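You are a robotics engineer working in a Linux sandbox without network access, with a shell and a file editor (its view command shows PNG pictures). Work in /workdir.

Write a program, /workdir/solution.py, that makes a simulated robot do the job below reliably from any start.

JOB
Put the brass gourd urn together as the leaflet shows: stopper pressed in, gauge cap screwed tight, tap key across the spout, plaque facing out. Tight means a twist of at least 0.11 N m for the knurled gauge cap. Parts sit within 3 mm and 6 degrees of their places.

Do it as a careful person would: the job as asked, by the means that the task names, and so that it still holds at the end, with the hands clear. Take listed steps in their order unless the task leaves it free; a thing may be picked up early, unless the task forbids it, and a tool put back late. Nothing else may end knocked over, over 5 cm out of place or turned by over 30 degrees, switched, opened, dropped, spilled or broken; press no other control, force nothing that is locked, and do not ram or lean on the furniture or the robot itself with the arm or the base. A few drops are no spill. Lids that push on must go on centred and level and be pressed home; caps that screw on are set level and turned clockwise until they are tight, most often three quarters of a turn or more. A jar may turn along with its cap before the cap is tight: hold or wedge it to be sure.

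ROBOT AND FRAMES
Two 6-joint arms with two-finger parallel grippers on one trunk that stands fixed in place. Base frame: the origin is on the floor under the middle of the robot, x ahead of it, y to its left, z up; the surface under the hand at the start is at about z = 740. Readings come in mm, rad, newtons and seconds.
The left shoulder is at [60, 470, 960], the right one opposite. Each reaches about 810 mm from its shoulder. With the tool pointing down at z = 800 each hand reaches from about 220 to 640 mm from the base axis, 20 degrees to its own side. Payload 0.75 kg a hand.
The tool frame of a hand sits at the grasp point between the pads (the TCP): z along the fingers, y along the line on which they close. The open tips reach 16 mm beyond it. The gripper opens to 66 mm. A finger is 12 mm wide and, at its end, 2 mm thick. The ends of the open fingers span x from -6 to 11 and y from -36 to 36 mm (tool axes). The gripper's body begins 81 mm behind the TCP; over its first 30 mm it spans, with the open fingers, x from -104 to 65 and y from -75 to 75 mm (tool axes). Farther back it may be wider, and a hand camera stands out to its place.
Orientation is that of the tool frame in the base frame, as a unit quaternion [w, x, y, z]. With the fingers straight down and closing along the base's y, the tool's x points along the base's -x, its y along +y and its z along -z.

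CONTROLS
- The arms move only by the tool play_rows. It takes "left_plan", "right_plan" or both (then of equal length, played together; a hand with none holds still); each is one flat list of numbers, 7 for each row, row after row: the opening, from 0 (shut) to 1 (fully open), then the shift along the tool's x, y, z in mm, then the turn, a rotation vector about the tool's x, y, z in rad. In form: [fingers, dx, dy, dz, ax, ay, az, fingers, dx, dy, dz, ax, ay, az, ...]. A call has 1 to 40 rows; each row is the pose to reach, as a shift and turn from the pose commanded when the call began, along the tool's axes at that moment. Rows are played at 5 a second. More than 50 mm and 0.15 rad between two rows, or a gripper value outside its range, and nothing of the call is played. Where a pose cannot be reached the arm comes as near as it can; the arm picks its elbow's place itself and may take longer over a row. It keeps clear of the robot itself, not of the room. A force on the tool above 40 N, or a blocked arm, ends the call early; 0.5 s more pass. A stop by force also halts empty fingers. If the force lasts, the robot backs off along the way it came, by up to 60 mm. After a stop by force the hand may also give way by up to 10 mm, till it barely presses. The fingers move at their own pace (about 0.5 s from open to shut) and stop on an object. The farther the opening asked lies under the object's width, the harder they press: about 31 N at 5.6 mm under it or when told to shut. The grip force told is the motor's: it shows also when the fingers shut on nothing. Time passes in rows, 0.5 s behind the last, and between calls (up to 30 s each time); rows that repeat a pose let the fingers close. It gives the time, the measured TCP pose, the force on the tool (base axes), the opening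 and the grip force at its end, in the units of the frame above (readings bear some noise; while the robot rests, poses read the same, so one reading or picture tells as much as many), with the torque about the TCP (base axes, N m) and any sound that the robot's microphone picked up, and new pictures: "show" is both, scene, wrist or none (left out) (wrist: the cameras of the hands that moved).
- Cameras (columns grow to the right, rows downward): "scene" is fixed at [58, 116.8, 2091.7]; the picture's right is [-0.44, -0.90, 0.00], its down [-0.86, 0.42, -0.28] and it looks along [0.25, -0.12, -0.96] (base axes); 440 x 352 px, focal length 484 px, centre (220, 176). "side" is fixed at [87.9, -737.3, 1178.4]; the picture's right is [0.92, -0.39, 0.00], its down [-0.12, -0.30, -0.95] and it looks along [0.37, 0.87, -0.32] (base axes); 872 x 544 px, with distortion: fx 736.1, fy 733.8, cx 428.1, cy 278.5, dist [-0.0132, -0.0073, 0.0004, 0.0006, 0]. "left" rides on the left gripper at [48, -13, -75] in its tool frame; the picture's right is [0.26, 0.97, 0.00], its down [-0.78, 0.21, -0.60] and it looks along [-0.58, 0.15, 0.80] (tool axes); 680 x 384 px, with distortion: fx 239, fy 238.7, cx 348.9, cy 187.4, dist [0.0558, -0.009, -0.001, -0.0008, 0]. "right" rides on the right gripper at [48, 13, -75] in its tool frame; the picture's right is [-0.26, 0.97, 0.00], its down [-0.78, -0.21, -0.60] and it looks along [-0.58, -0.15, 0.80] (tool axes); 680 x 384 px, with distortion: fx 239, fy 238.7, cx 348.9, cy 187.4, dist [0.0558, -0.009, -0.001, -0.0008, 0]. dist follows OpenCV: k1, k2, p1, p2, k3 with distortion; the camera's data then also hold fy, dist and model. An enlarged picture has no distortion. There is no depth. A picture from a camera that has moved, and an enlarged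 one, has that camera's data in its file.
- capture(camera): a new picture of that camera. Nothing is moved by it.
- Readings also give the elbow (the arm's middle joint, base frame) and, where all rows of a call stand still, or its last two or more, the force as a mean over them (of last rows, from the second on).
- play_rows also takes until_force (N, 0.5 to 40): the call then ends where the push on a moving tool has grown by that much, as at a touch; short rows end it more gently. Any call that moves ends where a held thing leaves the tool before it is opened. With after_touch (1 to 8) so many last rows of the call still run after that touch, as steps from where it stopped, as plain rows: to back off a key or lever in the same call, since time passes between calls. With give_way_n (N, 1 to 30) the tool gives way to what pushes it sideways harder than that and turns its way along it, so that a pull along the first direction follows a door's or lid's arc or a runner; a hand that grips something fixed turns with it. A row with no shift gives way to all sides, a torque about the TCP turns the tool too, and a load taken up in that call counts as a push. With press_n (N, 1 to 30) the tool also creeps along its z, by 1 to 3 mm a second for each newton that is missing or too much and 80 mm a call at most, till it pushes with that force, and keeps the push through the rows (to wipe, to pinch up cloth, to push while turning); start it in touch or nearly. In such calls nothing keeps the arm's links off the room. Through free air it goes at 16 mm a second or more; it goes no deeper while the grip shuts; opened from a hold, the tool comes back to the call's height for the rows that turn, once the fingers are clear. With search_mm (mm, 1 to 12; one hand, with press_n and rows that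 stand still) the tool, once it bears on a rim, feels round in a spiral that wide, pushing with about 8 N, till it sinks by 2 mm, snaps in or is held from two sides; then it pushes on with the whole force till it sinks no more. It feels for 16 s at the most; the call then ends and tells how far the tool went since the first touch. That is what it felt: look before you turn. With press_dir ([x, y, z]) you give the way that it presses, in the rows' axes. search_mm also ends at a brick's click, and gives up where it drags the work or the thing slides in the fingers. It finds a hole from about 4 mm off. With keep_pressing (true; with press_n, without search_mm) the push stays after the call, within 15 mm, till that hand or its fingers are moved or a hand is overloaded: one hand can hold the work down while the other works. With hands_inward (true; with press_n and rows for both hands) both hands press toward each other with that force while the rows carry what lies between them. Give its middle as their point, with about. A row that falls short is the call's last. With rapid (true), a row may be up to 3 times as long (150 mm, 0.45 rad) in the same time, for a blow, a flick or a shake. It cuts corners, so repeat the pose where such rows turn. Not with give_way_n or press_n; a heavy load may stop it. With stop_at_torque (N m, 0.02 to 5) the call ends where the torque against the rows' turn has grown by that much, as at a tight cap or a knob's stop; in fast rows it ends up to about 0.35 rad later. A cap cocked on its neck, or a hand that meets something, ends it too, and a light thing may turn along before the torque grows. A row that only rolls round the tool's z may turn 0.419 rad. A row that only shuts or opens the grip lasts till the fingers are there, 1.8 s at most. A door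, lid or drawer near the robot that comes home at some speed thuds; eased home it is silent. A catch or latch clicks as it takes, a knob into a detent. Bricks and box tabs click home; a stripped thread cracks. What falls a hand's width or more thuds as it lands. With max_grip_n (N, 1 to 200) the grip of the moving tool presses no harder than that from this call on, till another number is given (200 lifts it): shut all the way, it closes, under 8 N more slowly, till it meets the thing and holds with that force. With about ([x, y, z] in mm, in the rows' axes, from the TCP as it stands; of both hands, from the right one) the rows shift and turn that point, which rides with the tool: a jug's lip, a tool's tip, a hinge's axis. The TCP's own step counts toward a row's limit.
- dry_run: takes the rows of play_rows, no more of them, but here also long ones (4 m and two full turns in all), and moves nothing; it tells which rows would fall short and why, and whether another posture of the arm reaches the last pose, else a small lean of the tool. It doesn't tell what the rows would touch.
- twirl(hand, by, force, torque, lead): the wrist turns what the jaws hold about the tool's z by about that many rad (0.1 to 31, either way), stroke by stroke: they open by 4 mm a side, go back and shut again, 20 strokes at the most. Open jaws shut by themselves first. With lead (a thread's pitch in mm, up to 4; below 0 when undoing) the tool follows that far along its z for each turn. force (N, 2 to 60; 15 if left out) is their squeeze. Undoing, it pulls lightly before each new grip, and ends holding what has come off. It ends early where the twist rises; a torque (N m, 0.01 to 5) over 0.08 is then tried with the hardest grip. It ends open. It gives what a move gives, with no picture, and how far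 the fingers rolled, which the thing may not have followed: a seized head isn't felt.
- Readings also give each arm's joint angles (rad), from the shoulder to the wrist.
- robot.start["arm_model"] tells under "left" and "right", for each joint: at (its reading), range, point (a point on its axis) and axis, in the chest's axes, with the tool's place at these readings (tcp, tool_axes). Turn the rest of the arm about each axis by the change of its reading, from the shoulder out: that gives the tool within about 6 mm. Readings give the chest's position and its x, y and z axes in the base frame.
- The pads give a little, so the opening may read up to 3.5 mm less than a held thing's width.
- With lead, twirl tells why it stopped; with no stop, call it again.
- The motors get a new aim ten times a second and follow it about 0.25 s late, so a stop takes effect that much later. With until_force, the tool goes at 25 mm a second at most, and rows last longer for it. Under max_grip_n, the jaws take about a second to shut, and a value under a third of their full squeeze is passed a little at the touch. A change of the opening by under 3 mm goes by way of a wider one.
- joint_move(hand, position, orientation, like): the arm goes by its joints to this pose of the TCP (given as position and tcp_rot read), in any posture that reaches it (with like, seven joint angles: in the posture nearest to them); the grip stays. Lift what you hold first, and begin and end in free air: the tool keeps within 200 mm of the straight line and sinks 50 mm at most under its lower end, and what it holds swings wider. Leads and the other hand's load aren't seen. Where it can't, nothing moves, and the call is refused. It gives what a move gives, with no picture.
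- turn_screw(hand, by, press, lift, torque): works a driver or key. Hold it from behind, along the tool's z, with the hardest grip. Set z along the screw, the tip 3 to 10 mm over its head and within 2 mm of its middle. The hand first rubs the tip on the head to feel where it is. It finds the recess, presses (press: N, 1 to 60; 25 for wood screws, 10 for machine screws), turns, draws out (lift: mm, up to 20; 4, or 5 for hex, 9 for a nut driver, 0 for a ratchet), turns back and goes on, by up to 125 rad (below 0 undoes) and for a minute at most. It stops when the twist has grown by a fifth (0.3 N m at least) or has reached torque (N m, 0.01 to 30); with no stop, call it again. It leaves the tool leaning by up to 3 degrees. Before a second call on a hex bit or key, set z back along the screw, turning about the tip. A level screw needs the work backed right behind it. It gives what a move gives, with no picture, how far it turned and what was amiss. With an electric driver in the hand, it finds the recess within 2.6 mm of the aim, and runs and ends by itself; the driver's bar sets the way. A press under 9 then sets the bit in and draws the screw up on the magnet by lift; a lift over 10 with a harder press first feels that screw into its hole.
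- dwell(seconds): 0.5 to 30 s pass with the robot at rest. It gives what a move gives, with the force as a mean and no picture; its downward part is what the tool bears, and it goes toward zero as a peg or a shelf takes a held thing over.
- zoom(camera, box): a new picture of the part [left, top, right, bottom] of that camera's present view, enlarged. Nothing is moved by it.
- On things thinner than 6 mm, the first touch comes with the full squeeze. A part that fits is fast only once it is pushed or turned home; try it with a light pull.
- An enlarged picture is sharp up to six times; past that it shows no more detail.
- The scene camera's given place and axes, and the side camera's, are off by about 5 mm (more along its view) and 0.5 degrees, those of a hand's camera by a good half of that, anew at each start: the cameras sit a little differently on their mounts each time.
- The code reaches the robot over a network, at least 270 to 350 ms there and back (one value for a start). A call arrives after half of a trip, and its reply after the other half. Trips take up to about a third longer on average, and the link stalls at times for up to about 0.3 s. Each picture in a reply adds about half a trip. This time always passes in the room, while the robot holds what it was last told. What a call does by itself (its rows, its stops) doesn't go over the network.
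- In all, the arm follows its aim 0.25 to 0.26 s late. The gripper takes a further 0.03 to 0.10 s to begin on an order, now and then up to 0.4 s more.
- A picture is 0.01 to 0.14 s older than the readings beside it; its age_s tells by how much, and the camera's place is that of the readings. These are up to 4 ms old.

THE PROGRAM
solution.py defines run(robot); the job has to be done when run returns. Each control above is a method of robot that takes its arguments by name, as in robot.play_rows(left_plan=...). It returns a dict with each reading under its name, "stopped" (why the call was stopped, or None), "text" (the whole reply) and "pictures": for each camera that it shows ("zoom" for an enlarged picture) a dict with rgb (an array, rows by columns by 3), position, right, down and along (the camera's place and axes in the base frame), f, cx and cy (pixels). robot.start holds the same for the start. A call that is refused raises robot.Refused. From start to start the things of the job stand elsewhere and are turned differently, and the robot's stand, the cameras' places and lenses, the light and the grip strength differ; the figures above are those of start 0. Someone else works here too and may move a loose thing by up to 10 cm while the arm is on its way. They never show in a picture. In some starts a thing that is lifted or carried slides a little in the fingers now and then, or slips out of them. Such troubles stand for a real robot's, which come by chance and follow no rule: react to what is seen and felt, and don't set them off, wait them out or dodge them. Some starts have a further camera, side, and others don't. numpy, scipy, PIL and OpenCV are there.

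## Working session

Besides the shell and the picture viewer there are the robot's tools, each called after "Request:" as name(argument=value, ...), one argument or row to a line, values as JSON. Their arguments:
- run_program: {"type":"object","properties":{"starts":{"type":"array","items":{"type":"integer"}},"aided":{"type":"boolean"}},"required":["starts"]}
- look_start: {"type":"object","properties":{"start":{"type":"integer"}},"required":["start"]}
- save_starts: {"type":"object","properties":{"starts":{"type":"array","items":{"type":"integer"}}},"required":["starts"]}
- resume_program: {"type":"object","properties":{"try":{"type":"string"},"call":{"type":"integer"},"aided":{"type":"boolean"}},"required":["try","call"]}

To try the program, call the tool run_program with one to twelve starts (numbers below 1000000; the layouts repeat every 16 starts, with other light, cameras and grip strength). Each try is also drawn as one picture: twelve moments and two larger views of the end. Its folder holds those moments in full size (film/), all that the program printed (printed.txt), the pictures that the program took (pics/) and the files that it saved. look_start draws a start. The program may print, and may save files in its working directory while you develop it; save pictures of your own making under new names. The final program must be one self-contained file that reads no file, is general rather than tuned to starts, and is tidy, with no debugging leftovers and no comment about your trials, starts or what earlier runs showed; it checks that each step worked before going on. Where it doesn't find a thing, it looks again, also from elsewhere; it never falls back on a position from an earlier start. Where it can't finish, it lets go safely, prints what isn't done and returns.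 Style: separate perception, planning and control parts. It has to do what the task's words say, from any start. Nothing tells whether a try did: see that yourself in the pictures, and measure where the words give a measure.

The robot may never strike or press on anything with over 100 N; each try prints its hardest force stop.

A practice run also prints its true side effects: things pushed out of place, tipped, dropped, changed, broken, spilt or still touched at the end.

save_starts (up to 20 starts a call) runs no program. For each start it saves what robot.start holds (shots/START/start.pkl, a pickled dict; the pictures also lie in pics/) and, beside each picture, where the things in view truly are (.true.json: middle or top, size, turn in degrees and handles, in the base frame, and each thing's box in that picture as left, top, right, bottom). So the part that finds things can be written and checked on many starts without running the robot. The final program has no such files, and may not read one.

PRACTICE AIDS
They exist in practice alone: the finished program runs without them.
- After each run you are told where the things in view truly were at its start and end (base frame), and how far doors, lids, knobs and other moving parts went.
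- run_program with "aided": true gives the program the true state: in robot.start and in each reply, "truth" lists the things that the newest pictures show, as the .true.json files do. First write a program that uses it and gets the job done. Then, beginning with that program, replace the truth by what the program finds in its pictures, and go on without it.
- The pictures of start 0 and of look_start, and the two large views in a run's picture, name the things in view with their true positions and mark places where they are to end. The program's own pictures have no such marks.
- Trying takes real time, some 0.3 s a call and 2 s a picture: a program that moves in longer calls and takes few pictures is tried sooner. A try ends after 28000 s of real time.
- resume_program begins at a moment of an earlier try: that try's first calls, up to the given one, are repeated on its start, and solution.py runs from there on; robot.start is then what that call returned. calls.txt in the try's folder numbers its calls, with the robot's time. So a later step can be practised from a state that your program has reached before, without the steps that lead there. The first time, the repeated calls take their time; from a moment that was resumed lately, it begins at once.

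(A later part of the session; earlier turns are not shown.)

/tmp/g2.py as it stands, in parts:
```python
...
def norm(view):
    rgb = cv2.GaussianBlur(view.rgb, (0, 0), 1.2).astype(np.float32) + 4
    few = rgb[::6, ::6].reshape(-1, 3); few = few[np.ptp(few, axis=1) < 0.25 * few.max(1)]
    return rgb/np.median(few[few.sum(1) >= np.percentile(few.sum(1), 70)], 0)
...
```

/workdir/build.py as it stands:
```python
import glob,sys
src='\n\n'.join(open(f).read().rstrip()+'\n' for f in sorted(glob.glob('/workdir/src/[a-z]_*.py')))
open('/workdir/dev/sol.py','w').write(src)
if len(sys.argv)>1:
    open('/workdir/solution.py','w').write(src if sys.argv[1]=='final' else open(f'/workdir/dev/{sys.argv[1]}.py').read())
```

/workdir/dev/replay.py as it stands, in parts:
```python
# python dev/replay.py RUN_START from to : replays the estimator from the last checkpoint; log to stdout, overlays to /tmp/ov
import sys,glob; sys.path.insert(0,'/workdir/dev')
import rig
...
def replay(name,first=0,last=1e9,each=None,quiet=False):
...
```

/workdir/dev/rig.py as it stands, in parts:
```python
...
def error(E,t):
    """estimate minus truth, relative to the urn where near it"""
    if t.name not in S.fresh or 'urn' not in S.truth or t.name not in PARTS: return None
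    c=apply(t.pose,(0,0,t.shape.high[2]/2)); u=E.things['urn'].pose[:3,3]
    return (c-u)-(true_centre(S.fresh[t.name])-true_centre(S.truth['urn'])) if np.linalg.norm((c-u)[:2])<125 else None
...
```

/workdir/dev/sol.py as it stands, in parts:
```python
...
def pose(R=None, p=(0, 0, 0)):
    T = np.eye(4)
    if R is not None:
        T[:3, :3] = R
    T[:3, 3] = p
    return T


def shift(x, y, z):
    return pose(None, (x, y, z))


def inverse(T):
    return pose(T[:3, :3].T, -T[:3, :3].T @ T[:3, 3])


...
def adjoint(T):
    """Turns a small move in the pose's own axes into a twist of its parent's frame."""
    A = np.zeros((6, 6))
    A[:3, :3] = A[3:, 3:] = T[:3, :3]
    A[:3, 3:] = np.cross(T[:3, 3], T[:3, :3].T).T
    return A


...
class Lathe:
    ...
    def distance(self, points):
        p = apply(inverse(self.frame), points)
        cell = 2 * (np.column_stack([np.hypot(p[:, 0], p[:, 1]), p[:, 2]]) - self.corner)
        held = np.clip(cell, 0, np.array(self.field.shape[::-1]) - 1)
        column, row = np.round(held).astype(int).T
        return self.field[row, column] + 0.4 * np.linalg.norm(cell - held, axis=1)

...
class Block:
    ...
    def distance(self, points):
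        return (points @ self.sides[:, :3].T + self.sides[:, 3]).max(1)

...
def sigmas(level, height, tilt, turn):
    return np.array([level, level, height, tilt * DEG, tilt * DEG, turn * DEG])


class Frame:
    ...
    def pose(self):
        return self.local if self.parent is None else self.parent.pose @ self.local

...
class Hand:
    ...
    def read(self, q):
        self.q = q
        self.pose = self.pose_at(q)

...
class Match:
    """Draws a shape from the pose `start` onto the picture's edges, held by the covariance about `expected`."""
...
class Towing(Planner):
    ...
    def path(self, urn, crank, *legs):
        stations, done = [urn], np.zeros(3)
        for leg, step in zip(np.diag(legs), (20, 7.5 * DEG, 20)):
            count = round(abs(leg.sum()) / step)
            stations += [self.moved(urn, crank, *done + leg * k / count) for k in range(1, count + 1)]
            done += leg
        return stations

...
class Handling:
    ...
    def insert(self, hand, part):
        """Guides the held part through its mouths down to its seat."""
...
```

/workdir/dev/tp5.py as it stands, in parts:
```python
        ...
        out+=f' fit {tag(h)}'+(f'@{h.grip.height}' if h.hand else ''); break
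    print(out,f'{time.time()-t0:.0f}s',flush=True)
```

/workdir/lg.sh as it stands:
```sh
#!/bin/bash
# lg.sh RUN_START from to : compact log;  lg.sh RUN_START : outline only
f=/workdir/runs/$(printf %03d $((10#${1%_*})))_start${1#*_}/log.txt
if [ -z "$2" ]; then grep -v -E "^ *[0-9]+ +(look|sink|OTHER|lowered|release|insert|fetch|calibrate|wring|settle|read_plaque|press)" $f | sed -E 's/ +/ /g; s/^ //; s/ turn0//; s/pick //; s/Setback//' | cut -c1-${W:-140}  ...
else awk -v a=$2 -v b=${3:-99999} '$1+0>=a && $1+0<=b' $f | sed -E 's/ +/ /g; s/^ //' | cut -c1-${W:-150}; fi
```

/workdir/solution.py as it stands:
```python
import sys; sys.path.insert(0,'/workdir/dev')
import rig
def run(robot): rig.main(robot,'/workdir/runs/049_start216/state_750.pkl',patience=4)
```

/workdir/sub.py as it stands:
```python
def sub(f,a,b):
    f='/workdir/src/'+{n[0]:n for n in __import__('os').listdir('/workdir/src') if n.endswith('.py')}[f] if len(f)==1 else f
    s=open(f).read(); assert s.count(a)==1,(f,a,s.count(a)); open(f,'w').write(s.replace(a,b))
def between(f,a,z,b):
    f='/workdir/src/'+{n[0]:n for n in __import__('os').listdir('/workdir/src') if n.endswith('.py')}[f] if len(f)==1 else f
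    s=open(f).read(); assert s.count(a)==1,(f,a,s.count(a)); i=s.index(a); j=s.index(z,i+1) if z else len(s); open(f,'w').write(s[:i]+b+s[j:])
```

```bash
cd /workdir; ls runs | tail -3; W=170 ./lg.sh 52_216 750 9999 | grep -v -E "^[0-9]+ (OTHER|settle)" | cut -c1-150 | head -80
```

```text
050_start216
051_start216
052_start216
750 survey
765 above urn.53 rack.87 stand.80 leaflet.88
765 search dome
765 identify dome
767 weigh -19 s0.13 l100 h179 [328.1 297.1 787.1] true ([462.0, -31.0, 933.0], 15)
771 weigh -40 s0.11 l100 h179 [328.1 297.1 787.1] true ([462.0, -31.0, 933.0], 15)
771 inspect dome
786 find_askew dome
788 weigh 17 s0.73 l16 h-170 | 17 s0.73 l16 h-170 | 16 s0.71 l16 h-172 | 7 s0.56 l16 h-163 [465.9 -33. 935.4] true ([462.0, -31.0, 933.0], 15)
792 weigh 32 s0.70 l15 h-172 | 32 s0.70 l15 h-172 | 31 s0.70 l16 h-172 | 20 s0.67 l15 h-173 [466. -33.6 934.8] true ([462.0, -31.0, 933.0], 15)
796 weigh 50 s0.74 l15 h-170 | 50 s0.74 l15 h-170 | 48 s0.74 l15 h-170 | 37 s0.74 l15 h-170 [465.1 -33.3 934.8] true ([462.0, -31.0, 933.0], 15)
796 above
796 fetch dome
796 pick dome right q0.75 tilt38 turn0
800 look dome- stopper.85 dH0.2 seat[-2. -6.6 7.][-3 -15] e[-2.8 0.3 0.2]
804 look dome.90 stopper.73 dH0.1 seat[-3.7 -4.6 7.7][-2 -15] e[-1.8 2.2 0.8]
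806 look dome.73 stopper.65 dH0.3 seat[-3.2 -4.6 7.7][-3 -15] e[-1.7 2. 0.7]
809 straighten right dome
816 look dome.73 stopper.63 dH0.0 seat[-0.4 -2.7 72.5][1 2] in[1 0 1] t40/1 e[-2.9 1.1 0.4]
817 insert right dome
819 look urn- dome.77 stopper.55 dH0.0 seat[-2. -0.5 80.7][1 0] in[0 0 1] t40/1 e[0.5 -1.1 0.7]
824 look urn- dome.76 stopper.54 dH0.1 seat[1.4 0.5 62.][1 1] in[0 0 2] t40/1 e[-1. 0.2 1.]
829 sink 11:-0.2 9:-0.3 -4:-0.0
830 look urn- dome.78 stopper.56 dH0.0 seat[1.8 -0.1 47.5][1 2] in[1 0 2] t40/1 e[-0.7 0.8 0.5]
831 lowered -6.5
835 sink 24:-0.1 20:-0.3 8:-0.2 1:-0.3 -0:-0.2
836 look urn- dome.78 stopper.57 dH0.0 seat[1.3 0.5 23.5][1 1] in[1 0 2] t40/1 e[-1.6 1.1 0.5]
838 sink 6:-0.2 0:-0.3
839 look urn- dome.79 stopper.57 dH0.0 seat[1.5 0.8 17.5][1 1] in[1 0 2] t40/1 e[-0.9 1.1 0.5]
840 lowered -0.2
841 look urn- dome.79 stopper.58 dH0.0 seat[0.7 0.7 17.7][1 1] in[1 0 2] t40/1 e[-1.3 1.7 0.7]
847 look urn- dome.77 stopper.51 dH0.0 seat[1. 0.9 16.3][0 0] in[1 0 2] t40/0 e[-1.4 2.1 1.3]
854 sink 12:-0.4 8:-0.7 8:0.0 8:0.0
855 look urn- dome.78 stopper.40 dH0.0 seat[-0.6 2.5 13.4][1 -1] in[1 0 2] t40/0 e[-1.2 3.1 1.4]
856 lowered 6.2
858 look urn- dome.79 stopper.53 dH0.0 seat[0.4 1.5 20.5][0 0] in[1 0 2] t40/0 e[-1.5 2.6 1.5]
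865 look urn- dome.79 stopper.52 dH0.0 seat[1.2 0.1 16.7][0 0] in[1 0 2] t40/0 e[-2.3 2.5 0.7]
871 sink 12:-0.7 9:-0.6 7:1.0 -0:0.1
872 look urn- dome.70! stopper.54 dH0.0 seat[-1.6 -1.8 4.8][5 1] in[1 0 2] t36/-2 e[-1.6 2.8 0.6]
873 lowered -2.0
876 sink 7:0.1 5:-0.1 4:0.5 4:1.1
877 look urn- dome.77! stopper.44 dH0.0 seat[-3.2 0. 0.9][1 1] in[2 0 1] t41/-1 e[-1.8 3. 0.9]
878 lowered 1.3
878 release right
881 look urn- dome.80 stopper.71 dH1.1 seat[-1.4 -0.6 0.3][0 0] e[-1.7 1.7 0.3]
882 DONE dome seat[-1.8 -0.1 0.8][0 0] e[-1.4 2.1 0.8]
882 review
882 inspect key
891 look urn.65 dome.63 tube.79 plaque.85 key.86 dH0.7
892 look urn.56 plaque.93 key.86 dH0.1 seat[-0.3 0.3 -0.1][0 0 0] e[-1.1 0.6 -0.1]
897 inspect plaque
904 look urn.66 tube.82 plaque.83 key.89 dH0.6
905 look urn.63 plaque.87 key.89 dH0.2 seat[0.5 0.3 0.5][0 0 0] e[-0.3 0.7 -1.]
910 leave
912 end sim 1578.6 real 286 setbacks 1 left []
```

```bash
cd /workdir; cp -r src /tmp/src_052; cat > /tmp/g8.py <<'E'
import sys; sys.path.insert(0,'/workdir/dev')
from replay import *
import collections
variant=sys.argv[1]
def model_error(self, middle):
    A = adjoint(shift(*middle))
    cov = A @ np.diag(sigmas(0.1, 0.1, 0.15, 0.15) ** 2) @ A.T
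    v = middle - inverse(self.pose)[:3, 3]; d=np.linalg.norm(v)
    sight = v*{'0':.002,'1':.005,'2':.002*max(d/200,1)**2,'3':.012}[variant]
    cov[:3, :3] += np.outer(sight, sight)
    return cov
Match.model_error=model_error
for spec in sys.argv[2:]:
    name,a,b=spec.split(':'); D=collections.defaultdict(list)
    def each(E,n,args,r):
        if n=='look' and len(args)>1 and args[1] and isinstance(args[1][0].parent,Hand):
            t=args[1][0]; e=error(E,t); p=PARTS[t.name]; h=(inverse(E.things['urn'].pose@p.seat)@t.pose)[:3,3]
            if e is not None and np.linalg.norm(h[:2])<10 and h[2]<p.mouths[0].height+8: D[t.name].append(e)
    t0=time.time(); replay(name,int(a),int(b),each,quiet=True)
    print(variant,name,' '.join(f'{k}:{np.sqrt(np.mean(np.sum(np.array(v)[:,:2]**2,1))):.1f}/{np.linalg.norm(np.array(v)[:,:2],axis=1).max():.1f}' for k,v in D.items()),f'{time.time()-t0:.0f}s',flush=True)
E
R="46_221:0:311 46_219:0:281 52_216:750:878"
( (for v in 0 2; do python /tmp/g8.py $v $R; done) > /tmp/o1 2>&1 & (for v in 1 3; do python /tmp/g8.py $v $R; done) > /tmp/o2 2>&1; wait ); cat /tmp/o1 /tmp/o2
```

```text
0 46_221 stem:1.2/1.7 basket:1.0/1.4 disc:0.9/1.2 dome:3.4/4.3 69s
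0 46_219 stem:0.9/2.0 basket:0.5/1.1 disc:0.6/0.8 dome:2.2/3.2 60s
0 52_216  10s
2 46_221 stem:1.2/1.8 basket:1.1/1.4 disc:0.8/1.2 dome:1.9/3.4 69s
2 46_219 stem:0.5/0.8 basket:0.5/1.1 disc:0.7/0.8 dome:0.9/1.6 61s
2 52_216  11s
1 46_221 stem:1.1/1.8 basket:1.1/1.4 disc:0.8/1.1 dome:3.1/4.3 67s
1 46_219 stem:0.7/1.1 basket:0.5/1.0 disc:0.7/0.8 dome:1.4/2.4 60s
1 52_216  11s
3 46_221 stem:1.0/2.0 basket:1.1/1.5 disc:0.8/1.1 dome:2.3/3.8 70s
3 46_219 stem:0.6/0.9 basket:0.5/0.9 disc:0.7/0.8 dome:1.0/1.7 61s
3 52_216  11s
```

```bash
cd /workdir; ls; grep -n "sight" src/*.py; cat /tmp/g8.py
```

```text
build.py
dev
lg.sh
lo.sh
m.py
mont.py
pics
res.sh
runs
shots
show.py
solution.py
src
start0
sub.py
summ.py
src/e_vision.py:219:        sight = 0.002 * (middle - inverse(self.pose)[:3, 3])
src/e_vision.py:220:        cov[:3, :3] += np.outer(sight, sight)
src/f_eyes.py:180:            in_sight = match is not None and match.outline.length > 2.5 * thing.shape.radius
src/f_eyes.py:181:            return False if in_sight and match.support < denied else None
src/g_planning.py:11:    """Out of the way and of the scene camera's sight, with the hand's camera facing the work."""
src/j_job.py:88:        middle, rivals, sightings, thing.doubts = thing.middle(), [], 0, 2
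src/j_job.py:93:            if not sightings:
src/j_job.py:96:            sightings += self.eyes.weigh(view, thing, rivals)
src/j_job.py:99:            if sightings > 1 and best.rating < 3 or sightings > 2 and best.rating > CONVINCING and lead > 6:
src/j_job.py:149:        parent, sightings = thing.parent, []
src/j_job.py:155:            sightings += [shows for shows in self.eyes.look(hand, [thing], thing.cloud()) if shows is not None]
src/j_job.py:156:            if len(sightings) == 3:
src/j_job.py:158:        if 2 * sum(sightings) + presumed <= len(sightings):
import sys; sys.path.insert(0,'/workdir/dev')
from replay import *
import collections
variant=sys.argv[1]
def model_error(self, middle):
    A = adjoint(shift(*middle))
    cov = A @ np.diag(sigmas(0.1, 0.1, 0.15, 0.15) ** 2) @ A.T
    v = middle - inverse(self.pose)[:3, 3]; d=np.linalg.norm(v)
    sight = v*{'0':.002,'1':.005,'2':.002*max(d/200,1)**2,'3':.012}[variant]
    cov[:3, :3] += np.outer(sight, sight)
    return cov
Match.model_error=model_error
for spec in sys.argv[2:]:
    name,a,b=spec.split(':'); D=collections.defaultdict(list)
    def each(E,n,args,r):
        if n=='look' and len(args)>1 and args[1] and isinstance(args[1][0].parent,Hand):
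            t=args[1][0]; e=error(E,t); p=PARTS[t.name]; h=(inverse(E.things['urn'].pose@p.seat)@t.pose)[:3,3]
            if e is not None and np.linalg.norm(h[:2])<10 and h[2]<p.mouths[0].height+8: D[t.name].append(e)
    t0=time.time(); replay(name,int(a),int(b),each,quiet=True)
    print(variant,name,' '.join(f'{k}:{np.sqrt(np.mean(np.sum(np.array(v)[:,:2]**2,1))):.1f}/{np.linalg.norm(np.array(v)[:,:2],axis=1).max():.1f}' for k,v in D.items()),f'{time.time()-t0:.0f}s',flush=True)
```

```bash
cd /workdir; sed -n 200,235p src/e_vision.py; (timeout 560 python /tmp/g8.py 0 46_216:0:700 > /tmp/g8_0.txt 2>&1 &) ; timeout 560 python /tmp/g8.py 2 46_216:0:700 > /tmp/g8_2.txt 2>&1; sleep 5; cat /tmp/g8_0.txt /tmp/g8_2.txt
```

```text
            J, move = np.column_stack([outline.across, outline.swell]), np.zeros(7)
            drawn = prior @ np.append(to_six(inverse(self.pose) @ expected), 0)
            for width in np.geomspace(max(reach / 2.5, fine), fine, 6):
                weights = trust * np.exp(-0.5 * ((offsets - (J @ move)[:, None]) / width) ** 2)
                best = np.arange(outline.count), weights.argmax(1)
                weighted = J.T * weights[best] / max(width, 1.2) ** 2
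                info, pull = weighted @ J, weighted @ offsets[best]
                move = np.linalg.solve(info + prior, pull + drawn)
            self.anchor, self.pose = self.pose, self.pose @ from_six(move[:6])
        self.weights = weights[best]
        self.support = float(self.weights.mean())
        share = info[:6, 6] / (info[6, 6] + 1)
        info, pull = info[:6, :6] - np.outer(share, info[6, :6]), pull[:6] - share * pull[6]
        damping = np.linalg.inv(np.eye(6) / outline.worth + info @ self.model_error(outline.points.mean(0)))
        self.info, self.pull = damping @ info, damping @ pull

    def model_error(self, middle):
        A = adjoint(shift(*middle))
        cov = A @ np.diag(sigmas(0.1, 0.1, 0.15, 0.15) ** 2) @ A.T
        sight = 0.002 * (middle - inverse(self.pose)[:3, 3])
        cov[:3, :3] += np.outer(sight, sight)
        return cov

    def plausibility(self, expected, cov):
        """Log likelihood of such a match, if the thing lay within the covariance about `expected`."""
        before, found = (to_six(inverse(self.anchor) @ T) for T in (expected, self.pose))
        gain = (found - before) @ (self.pull - self.info @ (found + before) / 2)
        slope, widened = self.pull - self.info @ before, np.eye(6) + self.info @ cov
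        return 0.5 * (slope @ cov @ np.linalg.solve(widened, slope) - np.linalg.slogdet(widened)[1]) - gain


def best_match(view, shape, expected, cov, covers, mishaps=()):
    """The most credible match: within the covariance, or widened by one of the mishaps, each given
    as a covariance and its log odds. None if the view shows too little of the shape."""
    outline = Outline(view, shape, expected, covers)
    if outline.count < 15 or outline.extent < 90:
0 46_216 stem:0.8/1.4 basket:1.2/1.9 disc:1.2/1.6 dome:2.2/3.4 stopper:3.4/3.7 key:0.7/0.8 tube:0.9/1.3 cap:0.9/1.2 plaque:0.3/0.5 133s
2 46_216 stem:1.0/1.4 basket:1.1/1.8 disc:1.1/1.5 dome:0.9/1.3 stopper:2.4/2.7 key:0.7/0.8 tube:0.9/1.2 cap:1.0/1.2 plaque:0.3/0.5 132s
```

```bash
cd /workdir; cat > /tmp/e1.py <<'EOF'
import sys; sys.path.insert(0,'/workdir')
from sub import *
sub('e', """        A = adjoint(shift(*middle))
        cov = A @ np.diag(sigmas(0.1, 0.1, 0.15, 0.15) ** 2) @ A.T
        sight = 0.002 * (middle - inverse(self.pose)[:3, 3])
        cov[:3, :3] += np.outer(sight, sight)
""", """        \"\"\"Covariance of the model's own faults; from afar, they mislead most about the distance.\"\"\"
        A = adjoint(shift(*middle))
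        cov = A @ np.diag(sigmas(0.1, 0.1, 0.15, 0.15) ** 2) @ A.T
        sight = middle - inverse(self.pose)[:3, 3]
        sight *= 0.002 * max(np.linalg.norm(sight) / 200, 1) ** 2
        cov[:3, :3] += np.outer(sight, sight)
""")
EOF
python /tmp/e1.py; python build.py final; awk 'length>120' solution.py | head; wc solution.py; python -c "import ast;ast.parse(open('solution.py').read())"; grep -n "open(\|import " solution.py; cp -r src /tmp/src_053
```

```text
  2879  17584 148064 solution.py
2:import copy
3:import heapq
4:import itertools
5:from dataclasses import dataclass, replace
6:from functools import cached_property, lru_cache, partial
8:import cv2
9:import numpy as np
10:from scipy.spatial import ConvexHull, cKDTree
```

Request:
run_program(
  starts=[212,220,222,223],
  aided=false,
)

```text
start 212: the program ran to its end; ended at 1441 s after 730 calls; force stops 0; side effects: none; picture: runs/053_start212/film.png
truly, at the start (base frame, mm): brass gourd urn middle [436.0, 19.0, 814.0], turned -90.0 degrees; riser stem middle [462.0, 178.0, 822.0], turned 3.0 degrees; herb basket middle [561.0, 230.0, 767.0], turned 95.0 degrees; spreader disc middle [336.0, 189.0, 748.0], turned -150.0 degrees; brass dome middle [583.0, -169.0, 792.0], turned 76.0 degrees; tap key middle [284.0, -75.0, 767.0], turned -90.0 degrees; sight tube middle [284.0, -175.0, 789.0], turned 90.0 degrees; red tea plaque middle [284.0, 110.0, 766.0], turned -90.0 degrees; brass stopper middle [429.0, -194.0, 759.0], turned -31.0 degrees; knurled gauge cap middle [626.0, 10.0, 758.0], turned -47.0 degrees; yellow packet middle [324.0, 355.0, 749.0], turned -86.0 degrees; green packet middle [409.0, 355.0, 749.0], turned -90.0 degrees; blue packet middle [494.0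, 355.0, 749.0], turned -94.0 degrees
truly, at the end (base frame, mm): brass gourd urn middle [386.0, 13.0, 814.0], turned -133.0 degrees; riser stem middle [412.0, -3.0, 852.0], turned -83.0 degrees; herb basket middle [411.0, -4.0, 882.0], turned 1.0 degrees; spreader disc middle [411.0, -3.0, 918.0], turned 139.0 degrees; brass dome middle [411.0, -2.0, 928.0], turned -26.0 degrees; tap key middle [339.0, 64.0, 808.0], turned -133.0 degrees; sight tube middle [345.0, -72.0, 835.0], turned 128.0 degrees; red tea plaque middle [409.0, 97.0, 774.0], turned -178.0 degrees; brass stopper middle [411.0, -2.0, 990.0], turned -123.0 degrees; knurled gauge cap middle [345.0, -73.0, 869.0], turned -51.0 degrees; yellow packet middle [324.0, 355.0, 749.0], turned -86.0 degrees; red gift box right front ear middle [339.0, 454.0, 741.0], turned to -0.0 degrees (shut 90.0, open 0.0); green packet middle [409.0, 355.0, 749.0], turned -90.0 degrees; red gift box inner wall middle [285.0, 580.0, 741.0], turned to -0.0 degrees (shut 90.0, open 0.0); red gift box wall top middle [313.0, 580.0, 741.0], turned to -0.0 degrees (shut 90.0, open 0.0); red gift box right side middle [434.0, 454.0, 741.0], turned to 0.0 degrees (shut 90.0, open 0.0)
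truly, parts that move: red gift box right front ear turns from 90 (shut) to 0 (open) degrees: -0 at the start, -0 to -0 on the way, -0 at the end; red gift box inner wall turns from 90 (shut) to 0 (open) degrees: -0 at the start, -0 to -0 on the way, -0 at the end; red gift box right side turns from 90 (shut) to 0 (open) degrees: 0 at the start, 0 to 0 on the way, 0 at the end; red gift box wall top turns from 90 (shut) to 0 (open) degrees: -0 at the start, -0 to -0 on the way, -0 at the end; red gift box right back ear turns from 90 (shut) to 0 (open) degrees: 0 at the start, 0 to 0 on the way, 0 at the end; red gift box right lid wing turns from 90 (shut) to 0 (open) degrees: 0 at the start, 0 to 0 on the way, 0 at the end; red gift box front wall turns from 90 (shut) to 0 (open) degrees: -0 at the start, -0 to -0 on the way, -0 at the end
The urn is put together.

start 220: the program ran to its end; ended at 1498 s after 853 calls; force stops 0; side effects: none; picture: runs/053_start220/film.png
truly, at the start (base frame, mm): brass gourd urn middle [487.0, 113.0, 814.0], turned -87.0 degrees; riser stem middle [547.0, 314.0, 822.0], turned -135.0 degrees; herb basket middle [322.0, 83.0, 767.0], turned -102.0 degrees; spreader disc middle [457.0, 287.0, 748.0], turned 33.0 degrees; brass dome middle [590.0, -100.0, 792.0], turned 85.0 degrees; tap key middle [334.0, -25.0, 767.0], turned -90.0 degrees; sight tube middle [334.0, -125.0, 789.0], turned 90.0 degrees; red tea plaque middle [334.0, 160.0, 766.0], turned -90.0 degrees; brass stopper middle [451.0, -105.0, 759.0], turned -2.0 degrees; knurled gauge cap middle [402.0, -42.0, 758.0], turned -4.0 degrees; yellow packet middle [374.0, 405.0, 749.0], turned -86.0 degrees; green packet middle [459.0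, 405.0, 749.0], turned -90.0 degrees
truly, at the end (base frame, mm): brass gourd urn middle [476.0, 106.0, 814.0], turned -99.0 degrees; riser stem middle [505.0, 106.0, 852.0], turned 136.0 degrees; herb basket middle [506.0, 106.0, 882.0], turned 158.0 degrees; spreader disc middle [505.0, 107.0, 918.0], turned -45.0 degrees; brass dome middle [506.0, 108.0, 928.0], turned 137.0 degrees; tap key middle [409.0, 123.0, 808.0], turned -98.0 degrees; sight tube middle [489.0, 13.0, 835.0], turned 12.0 degrees; red tea plaque middle [447.0, 188.0, 774.0], turned -144.0 degrees; brass stopper middle [506.0, 108.0, 990.0], turned 44.0 degrees; knurled gauge cap middle [490.0, 13.0, 869.0], turned 46.0 degrees; yellow packet middle [374.0, 405.0, 749.0], turned -86.0 degrees; red gift box right front ear middle [389.0, 504.0, 741.0], turned to -0.0 degrees (shut 90.0, open 0.0); green packet middle [459.0, 405.0, 749.0], turned -90.0 degrees; red gift box inner wall middle [335.0, 630.0, 741.0], turned to -0.0 degrees (shut 90.0, open 0.0); red gift box wall top middle [363.0, 630.0, 741.0], turned to -0.0 degrees (shut 90.0, open 0.0); red gift box right side middle [484.0, 504.0, 741.0], turned to 0.0 degrees (shut 90.0, open 0.0)
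truly, parts that move: red gift box right front ear turns from 90 (shut) to 0 (open) degrees: -0 at the start, -0 to -0 on the way, -0 at the end; red gift box inner wall turns from 90 (shut) to 0 (open) degrees: -0 at the start, -0 to -0 on the way, -0 at the end; red gift box right side turns from 90 (shut) to 0 (open) degrees: 0 at the start, 0 to 0 on the way, 0 at the end; red gift box wall top turns from 90 (shut) to 0 (open) degrees: -0 at the start, -0 to -0 on the way, -0 at the end; red gift box right back ear turns from 90 (shut) to 0 (open) degrees: 0 at the start, 0 to 0 on the way, 0 at the end; red gift box right lid wing turns from 90 (shut) to 0 (open) degrees: 0 at the start, 0 to 0 on the way, 0 at the end
Setback: the tube is not where it should be
Setback: the tube is not where it should be
The urn is put together.

start 222: the program ran to its end; ended at 1448 s after 840 calls; force stops 0; side effects: none; picture: runs/053_start222/film.png
truly, at the start (base frame, mm): brass gourd urn middle [467.0, 37.0, 814.0], turned 91.0 degrees; riser stem middle [437.0, 254.0, 822.0], turned -90.0 degrees; herb basket middle [512.0, 209.0, 767.0], turned 108.0 degrees; spreader disc middle [311.0, 180.0, 748.0], turned 10.0 degrees; brass dome middle [550.0, -165.0, 792.0], turned 174.0 degrees; tap key middle [284.0, -75.0, 767.0], turned -90.0 degrees; sight tube middle [284.0, -175.0, 789.0], turned 90.0 degrees; red tea plaque middle [284.0, 110.0, 766.0], turned -90.0 degrees; brass stopper middle [446.0, -192.0, 759.0], turned 169.0 degrees; knurled gauge cap middle [347.0, -133.0, 758.0], turned -31.0 degrees; yellow packet middle [324.0, 355.0, 749.0], turned -86.0 degrees; green packet middle [409.0, 355.0, 749.0], turned -90.0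 degrees; blue packet middle [494.0, 355.0, 749.0], turned -94.0 degrees; red gift box right front ear middle [339.0, 454.0, 741.0], turned to -0.0 degrees (shut 90.0, open 0.0); orange tin middle [579.0, 360.0, 749.0], turned -90.0 degrees; gourd urn leaflet middle [723.0, 60.0, 873.0], turned -88.0 degrees
truly, at the end (base frame, mm): brass gourd urn middle [493.0, 14.0, 814.0], turned 68.0 degrees; riser stem middle [464.0, 18.0, 852.0], turned -119.0 degrees; herb basket middle [464.0, 18.0, 882.0], turned -21.0 degrees; spreader disc middle [464.0, 18.0, 918.0], turned -88.0 degrees; brass dome middle [465.0, 18.0, 928.0], turned -127.0 degrees; tap key middle [556.0, -17.0, 807.0], turned 68.0 degrees; sight tube middle [501.0, 108.0, 835.0], turned 88.0 degrees; red tea plaque middle [505.0, -73.0, 774.0], turned 23.0 degrees; brass stopper middle [465.0, 18.0, 990.0], turned 118.0 degrees; knurled gauge cap middle [500.0, 108.0, 869.0], turned -34.0 degrees; yellow packet middle [324.0, 355.0, 749.0], turned -86.0 degrees; red gift box right front ear middle [339.0, 454.0, 741.0], turned to -0.0 degrees (shut 90.0, open 0.0); green packet middle [409.0, 355.0, 749.0], turned -90.0 degrees; red gift box inner wall middle [285.0, 580.0, 741.0], turned to -0.0 degrees (shut 90.0, open 0.0); red gift box wall top middle [313.0, 580.0, 741.0], turned to -0.0 degrees (shut 90.0, open 0.0); red gift box right side middle [434.0, 454.0, 741.0], turned to 0.0 degrees (shut 90.0, open 0.0)
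truly, parts that move: red gift box right front ear turns from 90 (shut) to 0 (open) degrees: -0 at the start, -0 to -0 on the way, -0 at the end; red gift box inner wall turns from 90 (shut) to 0 (open) degrees: -0 at the start, -0 to -0 on the way, -0 at the end; red gift box wall top turns from 90 (shut) to 0 (open) degrees: -0 at the start, -0 to -0 on the way, -0 at the end; red gift box right side turns from 90 (shut) to 0 (open) degrees: 0 at the start, 0 to 0 on the way, 0 at the end; red gift box right back ear turns from 90 (shut) to 0 (open) degrees: 0 at the start, 0 to 0 on the way, 0 at the end
The urn is put together.

start 223: the program ran to its end; ended at 1379 s after 758 calls; force stops 0; side effects: none; picture: runs/053_start223/film.png
truly, at the start (base frame, mm): brass gourd urn middle [501.0, 66.0, 814.0], turned -91.0 degrees; riser stem middle [546.0, 273.0, 822.0], turned 7.0 degrees; herb basket middle [468.0, 253.0, 767.0], turned 36.0 degrees; spreader disc middle [382.0, 263.0, 748.0], turned -85.0 degrees; brass dome middle [579.0, -111.0, 792.0], turned 94.0 degrees; tap key middle [334.0, -25.0, 767.0], turned -90.0 degrees; sight tube middle [334.0, -125.0, 789.0], turned 90.0 degrees; red tea plaque middle [334.0, 160.0, 766.0], turned -90.0 degrees; brass stopper middle [398.0, -99.0, 759.0], turned 148.0 degrees; knurled gauge cap middle [396.0, -157.0, 758.0], turned 74.0 degrees; yellow packet middle [374.0, 405.0, 749.0], turned -86.0 degrees; green packet middle [459.0, 405.0, 749.0], turned -90.0 degrees; blue packet middle [544.0, 405.0, 749.0], turned -94.0 degrees; red gift box right front ear middle [389.0, 504.0, 741.0], turned to -0.0 degrees (shut 90.0, open 0.0); red gift box right side middle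 [484.0, 504.0, 741.0], turned to 0.0 degrees (shut 90.0, open 0.0); orange tin middle [629.0, 410.0, 749.0], turned -90.0 degrees
truly, at the end (base frame, mm): brass gourd urn middle [493.0, 58.0, 814.0], turned -105.0 degrees; riser stem middle [522.0, 55.0, 852.0], turned -70.0 degrees; herb basket middle [523.0, 55.0, 882.0], turned -57.0 degrees; spreader disc middle [522.0, 54.0, 918.0], turned -178.0 degrees; brass dome middle [522.0, 57.0, 928.0], turned 108.0 degrees; tap key middle [428.0, 81.0, 807.0], turned -105.0 degrees; sight tube middle [497.0, -36.0, 835.0], turned 173.0 degrees; red tea plaque middle [473.0, 143.0, 774.0], turned -149.0 degrees; brass stopper middle [522.0, 57.0, 990.0], turned -177.0 degrees; knurled gauge cap middle [498.0, -36.0, 869.0], turned -4.0 degrees; yellow packet middle [374.0, 405.0, 749.0], turned -86.0 degrees; red gift box right front ear middle [389.0, 504.0, 741.0], turned to -0.0 degrees (shut 90.0, open 0.0); green packet middle [459.0, 405.0, 749.0], turned -90.0 degrees; red gift box inner wall middle [335.0, 630.0, 741.0], turned to -0.0 degrees (shut 90.0, open 0.0); red gift box wall top middle [363.0, 630.0, 741.0], turned to -0.0 degrees (shut 90.0, open 0.0); red gift box right side middle [484.0, 504.0, 741.0], turned to 0.0 degrees (shut 90.0, open 0.0)
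truly, parts that move: red gift box right front ear turns from 90 (shut) to 0 (open) degrees: -0 at the start, -0 to -0 on the way, -0 at the end; red gift box right side turns from 90 (shut) to 0 (open) degrees: 0 at the start, 0 to 0 on the way, 0 at the end; red gift box inner wall turns from 90 (shut) to 0 (open) degrees: -0 at the start, -0 to -0 on the way, -0 at the end; red gift box wall top turns from 90 (shut) to 0 (open) degrees: -0 at the start, -0 to -0 on the way, -0 at the end; red gift box right back ear turns from 90 (shut) to 0 (open) degrees: 0 at the start, 0 to 0 on the way, 0 at the end
Setback: the fingers do not get round the cap
The urn is put together.
```

View /workdir/runs/053_start212/film.png

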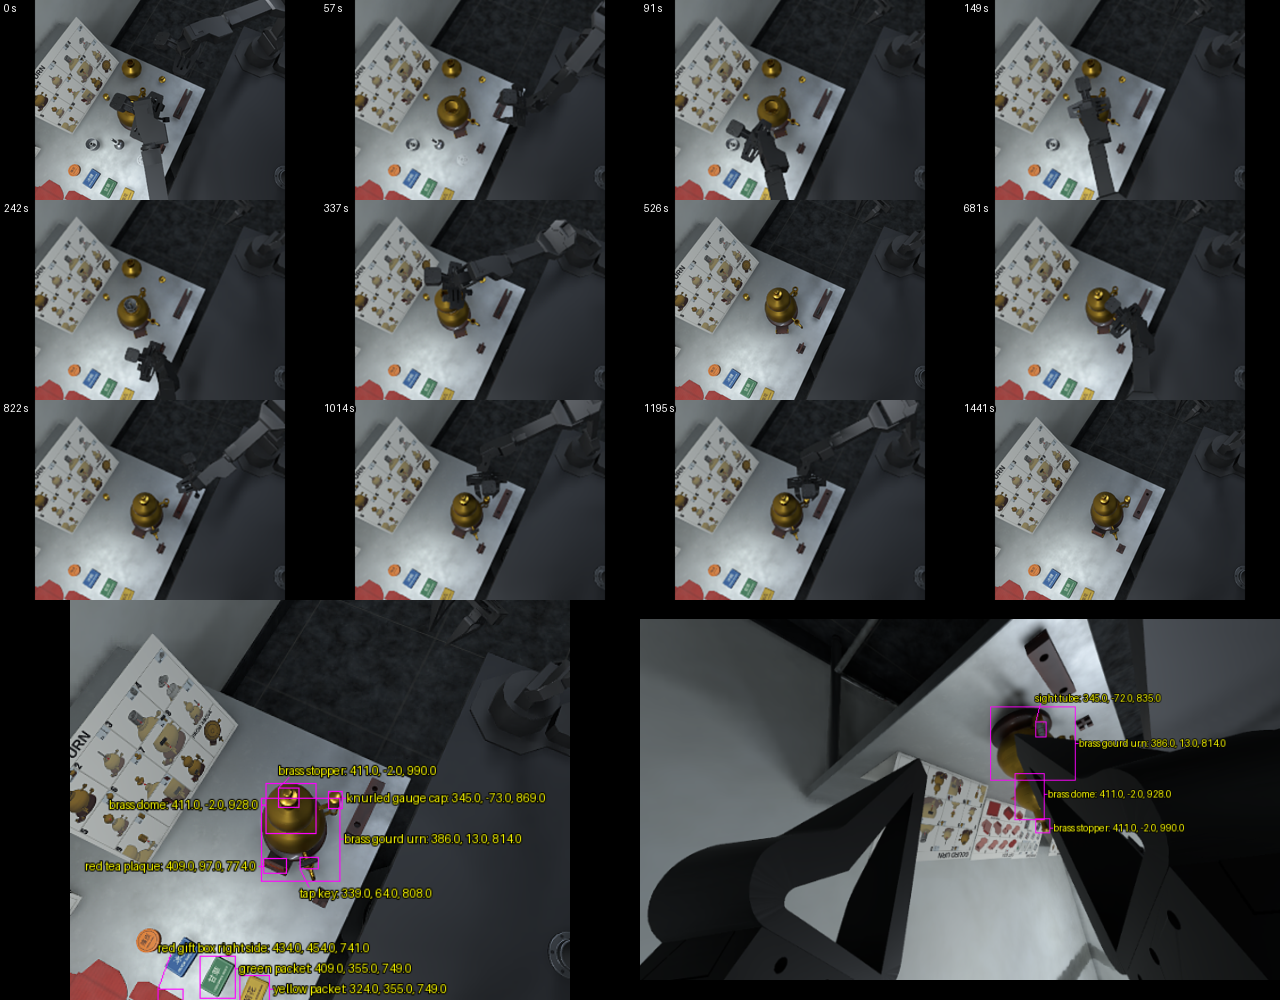

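```bash
cd /workdir; ls runs/053_start220; cat runs/053_start220/printed.txt | head -20; grep -n "dwell" runs/053_start220/calls.txt | cut -c1-200; grep -n "dwell" runs/053_start223/calls.txt | cut -c1-200
```

```text
calls.txt
film
film.png
pics
printed.txt
solution.py
Setback: the tube is not where it should be
Setback: the tube is not where it should be
The urn is put together.
391:391 579.4 s dwell
392:392 580.8 s dwell
412:412 605.7 s dwell
413:413 607.1 s dwell
619:619 1112.6 s dwell
620:620 1114.0 s dwell
```

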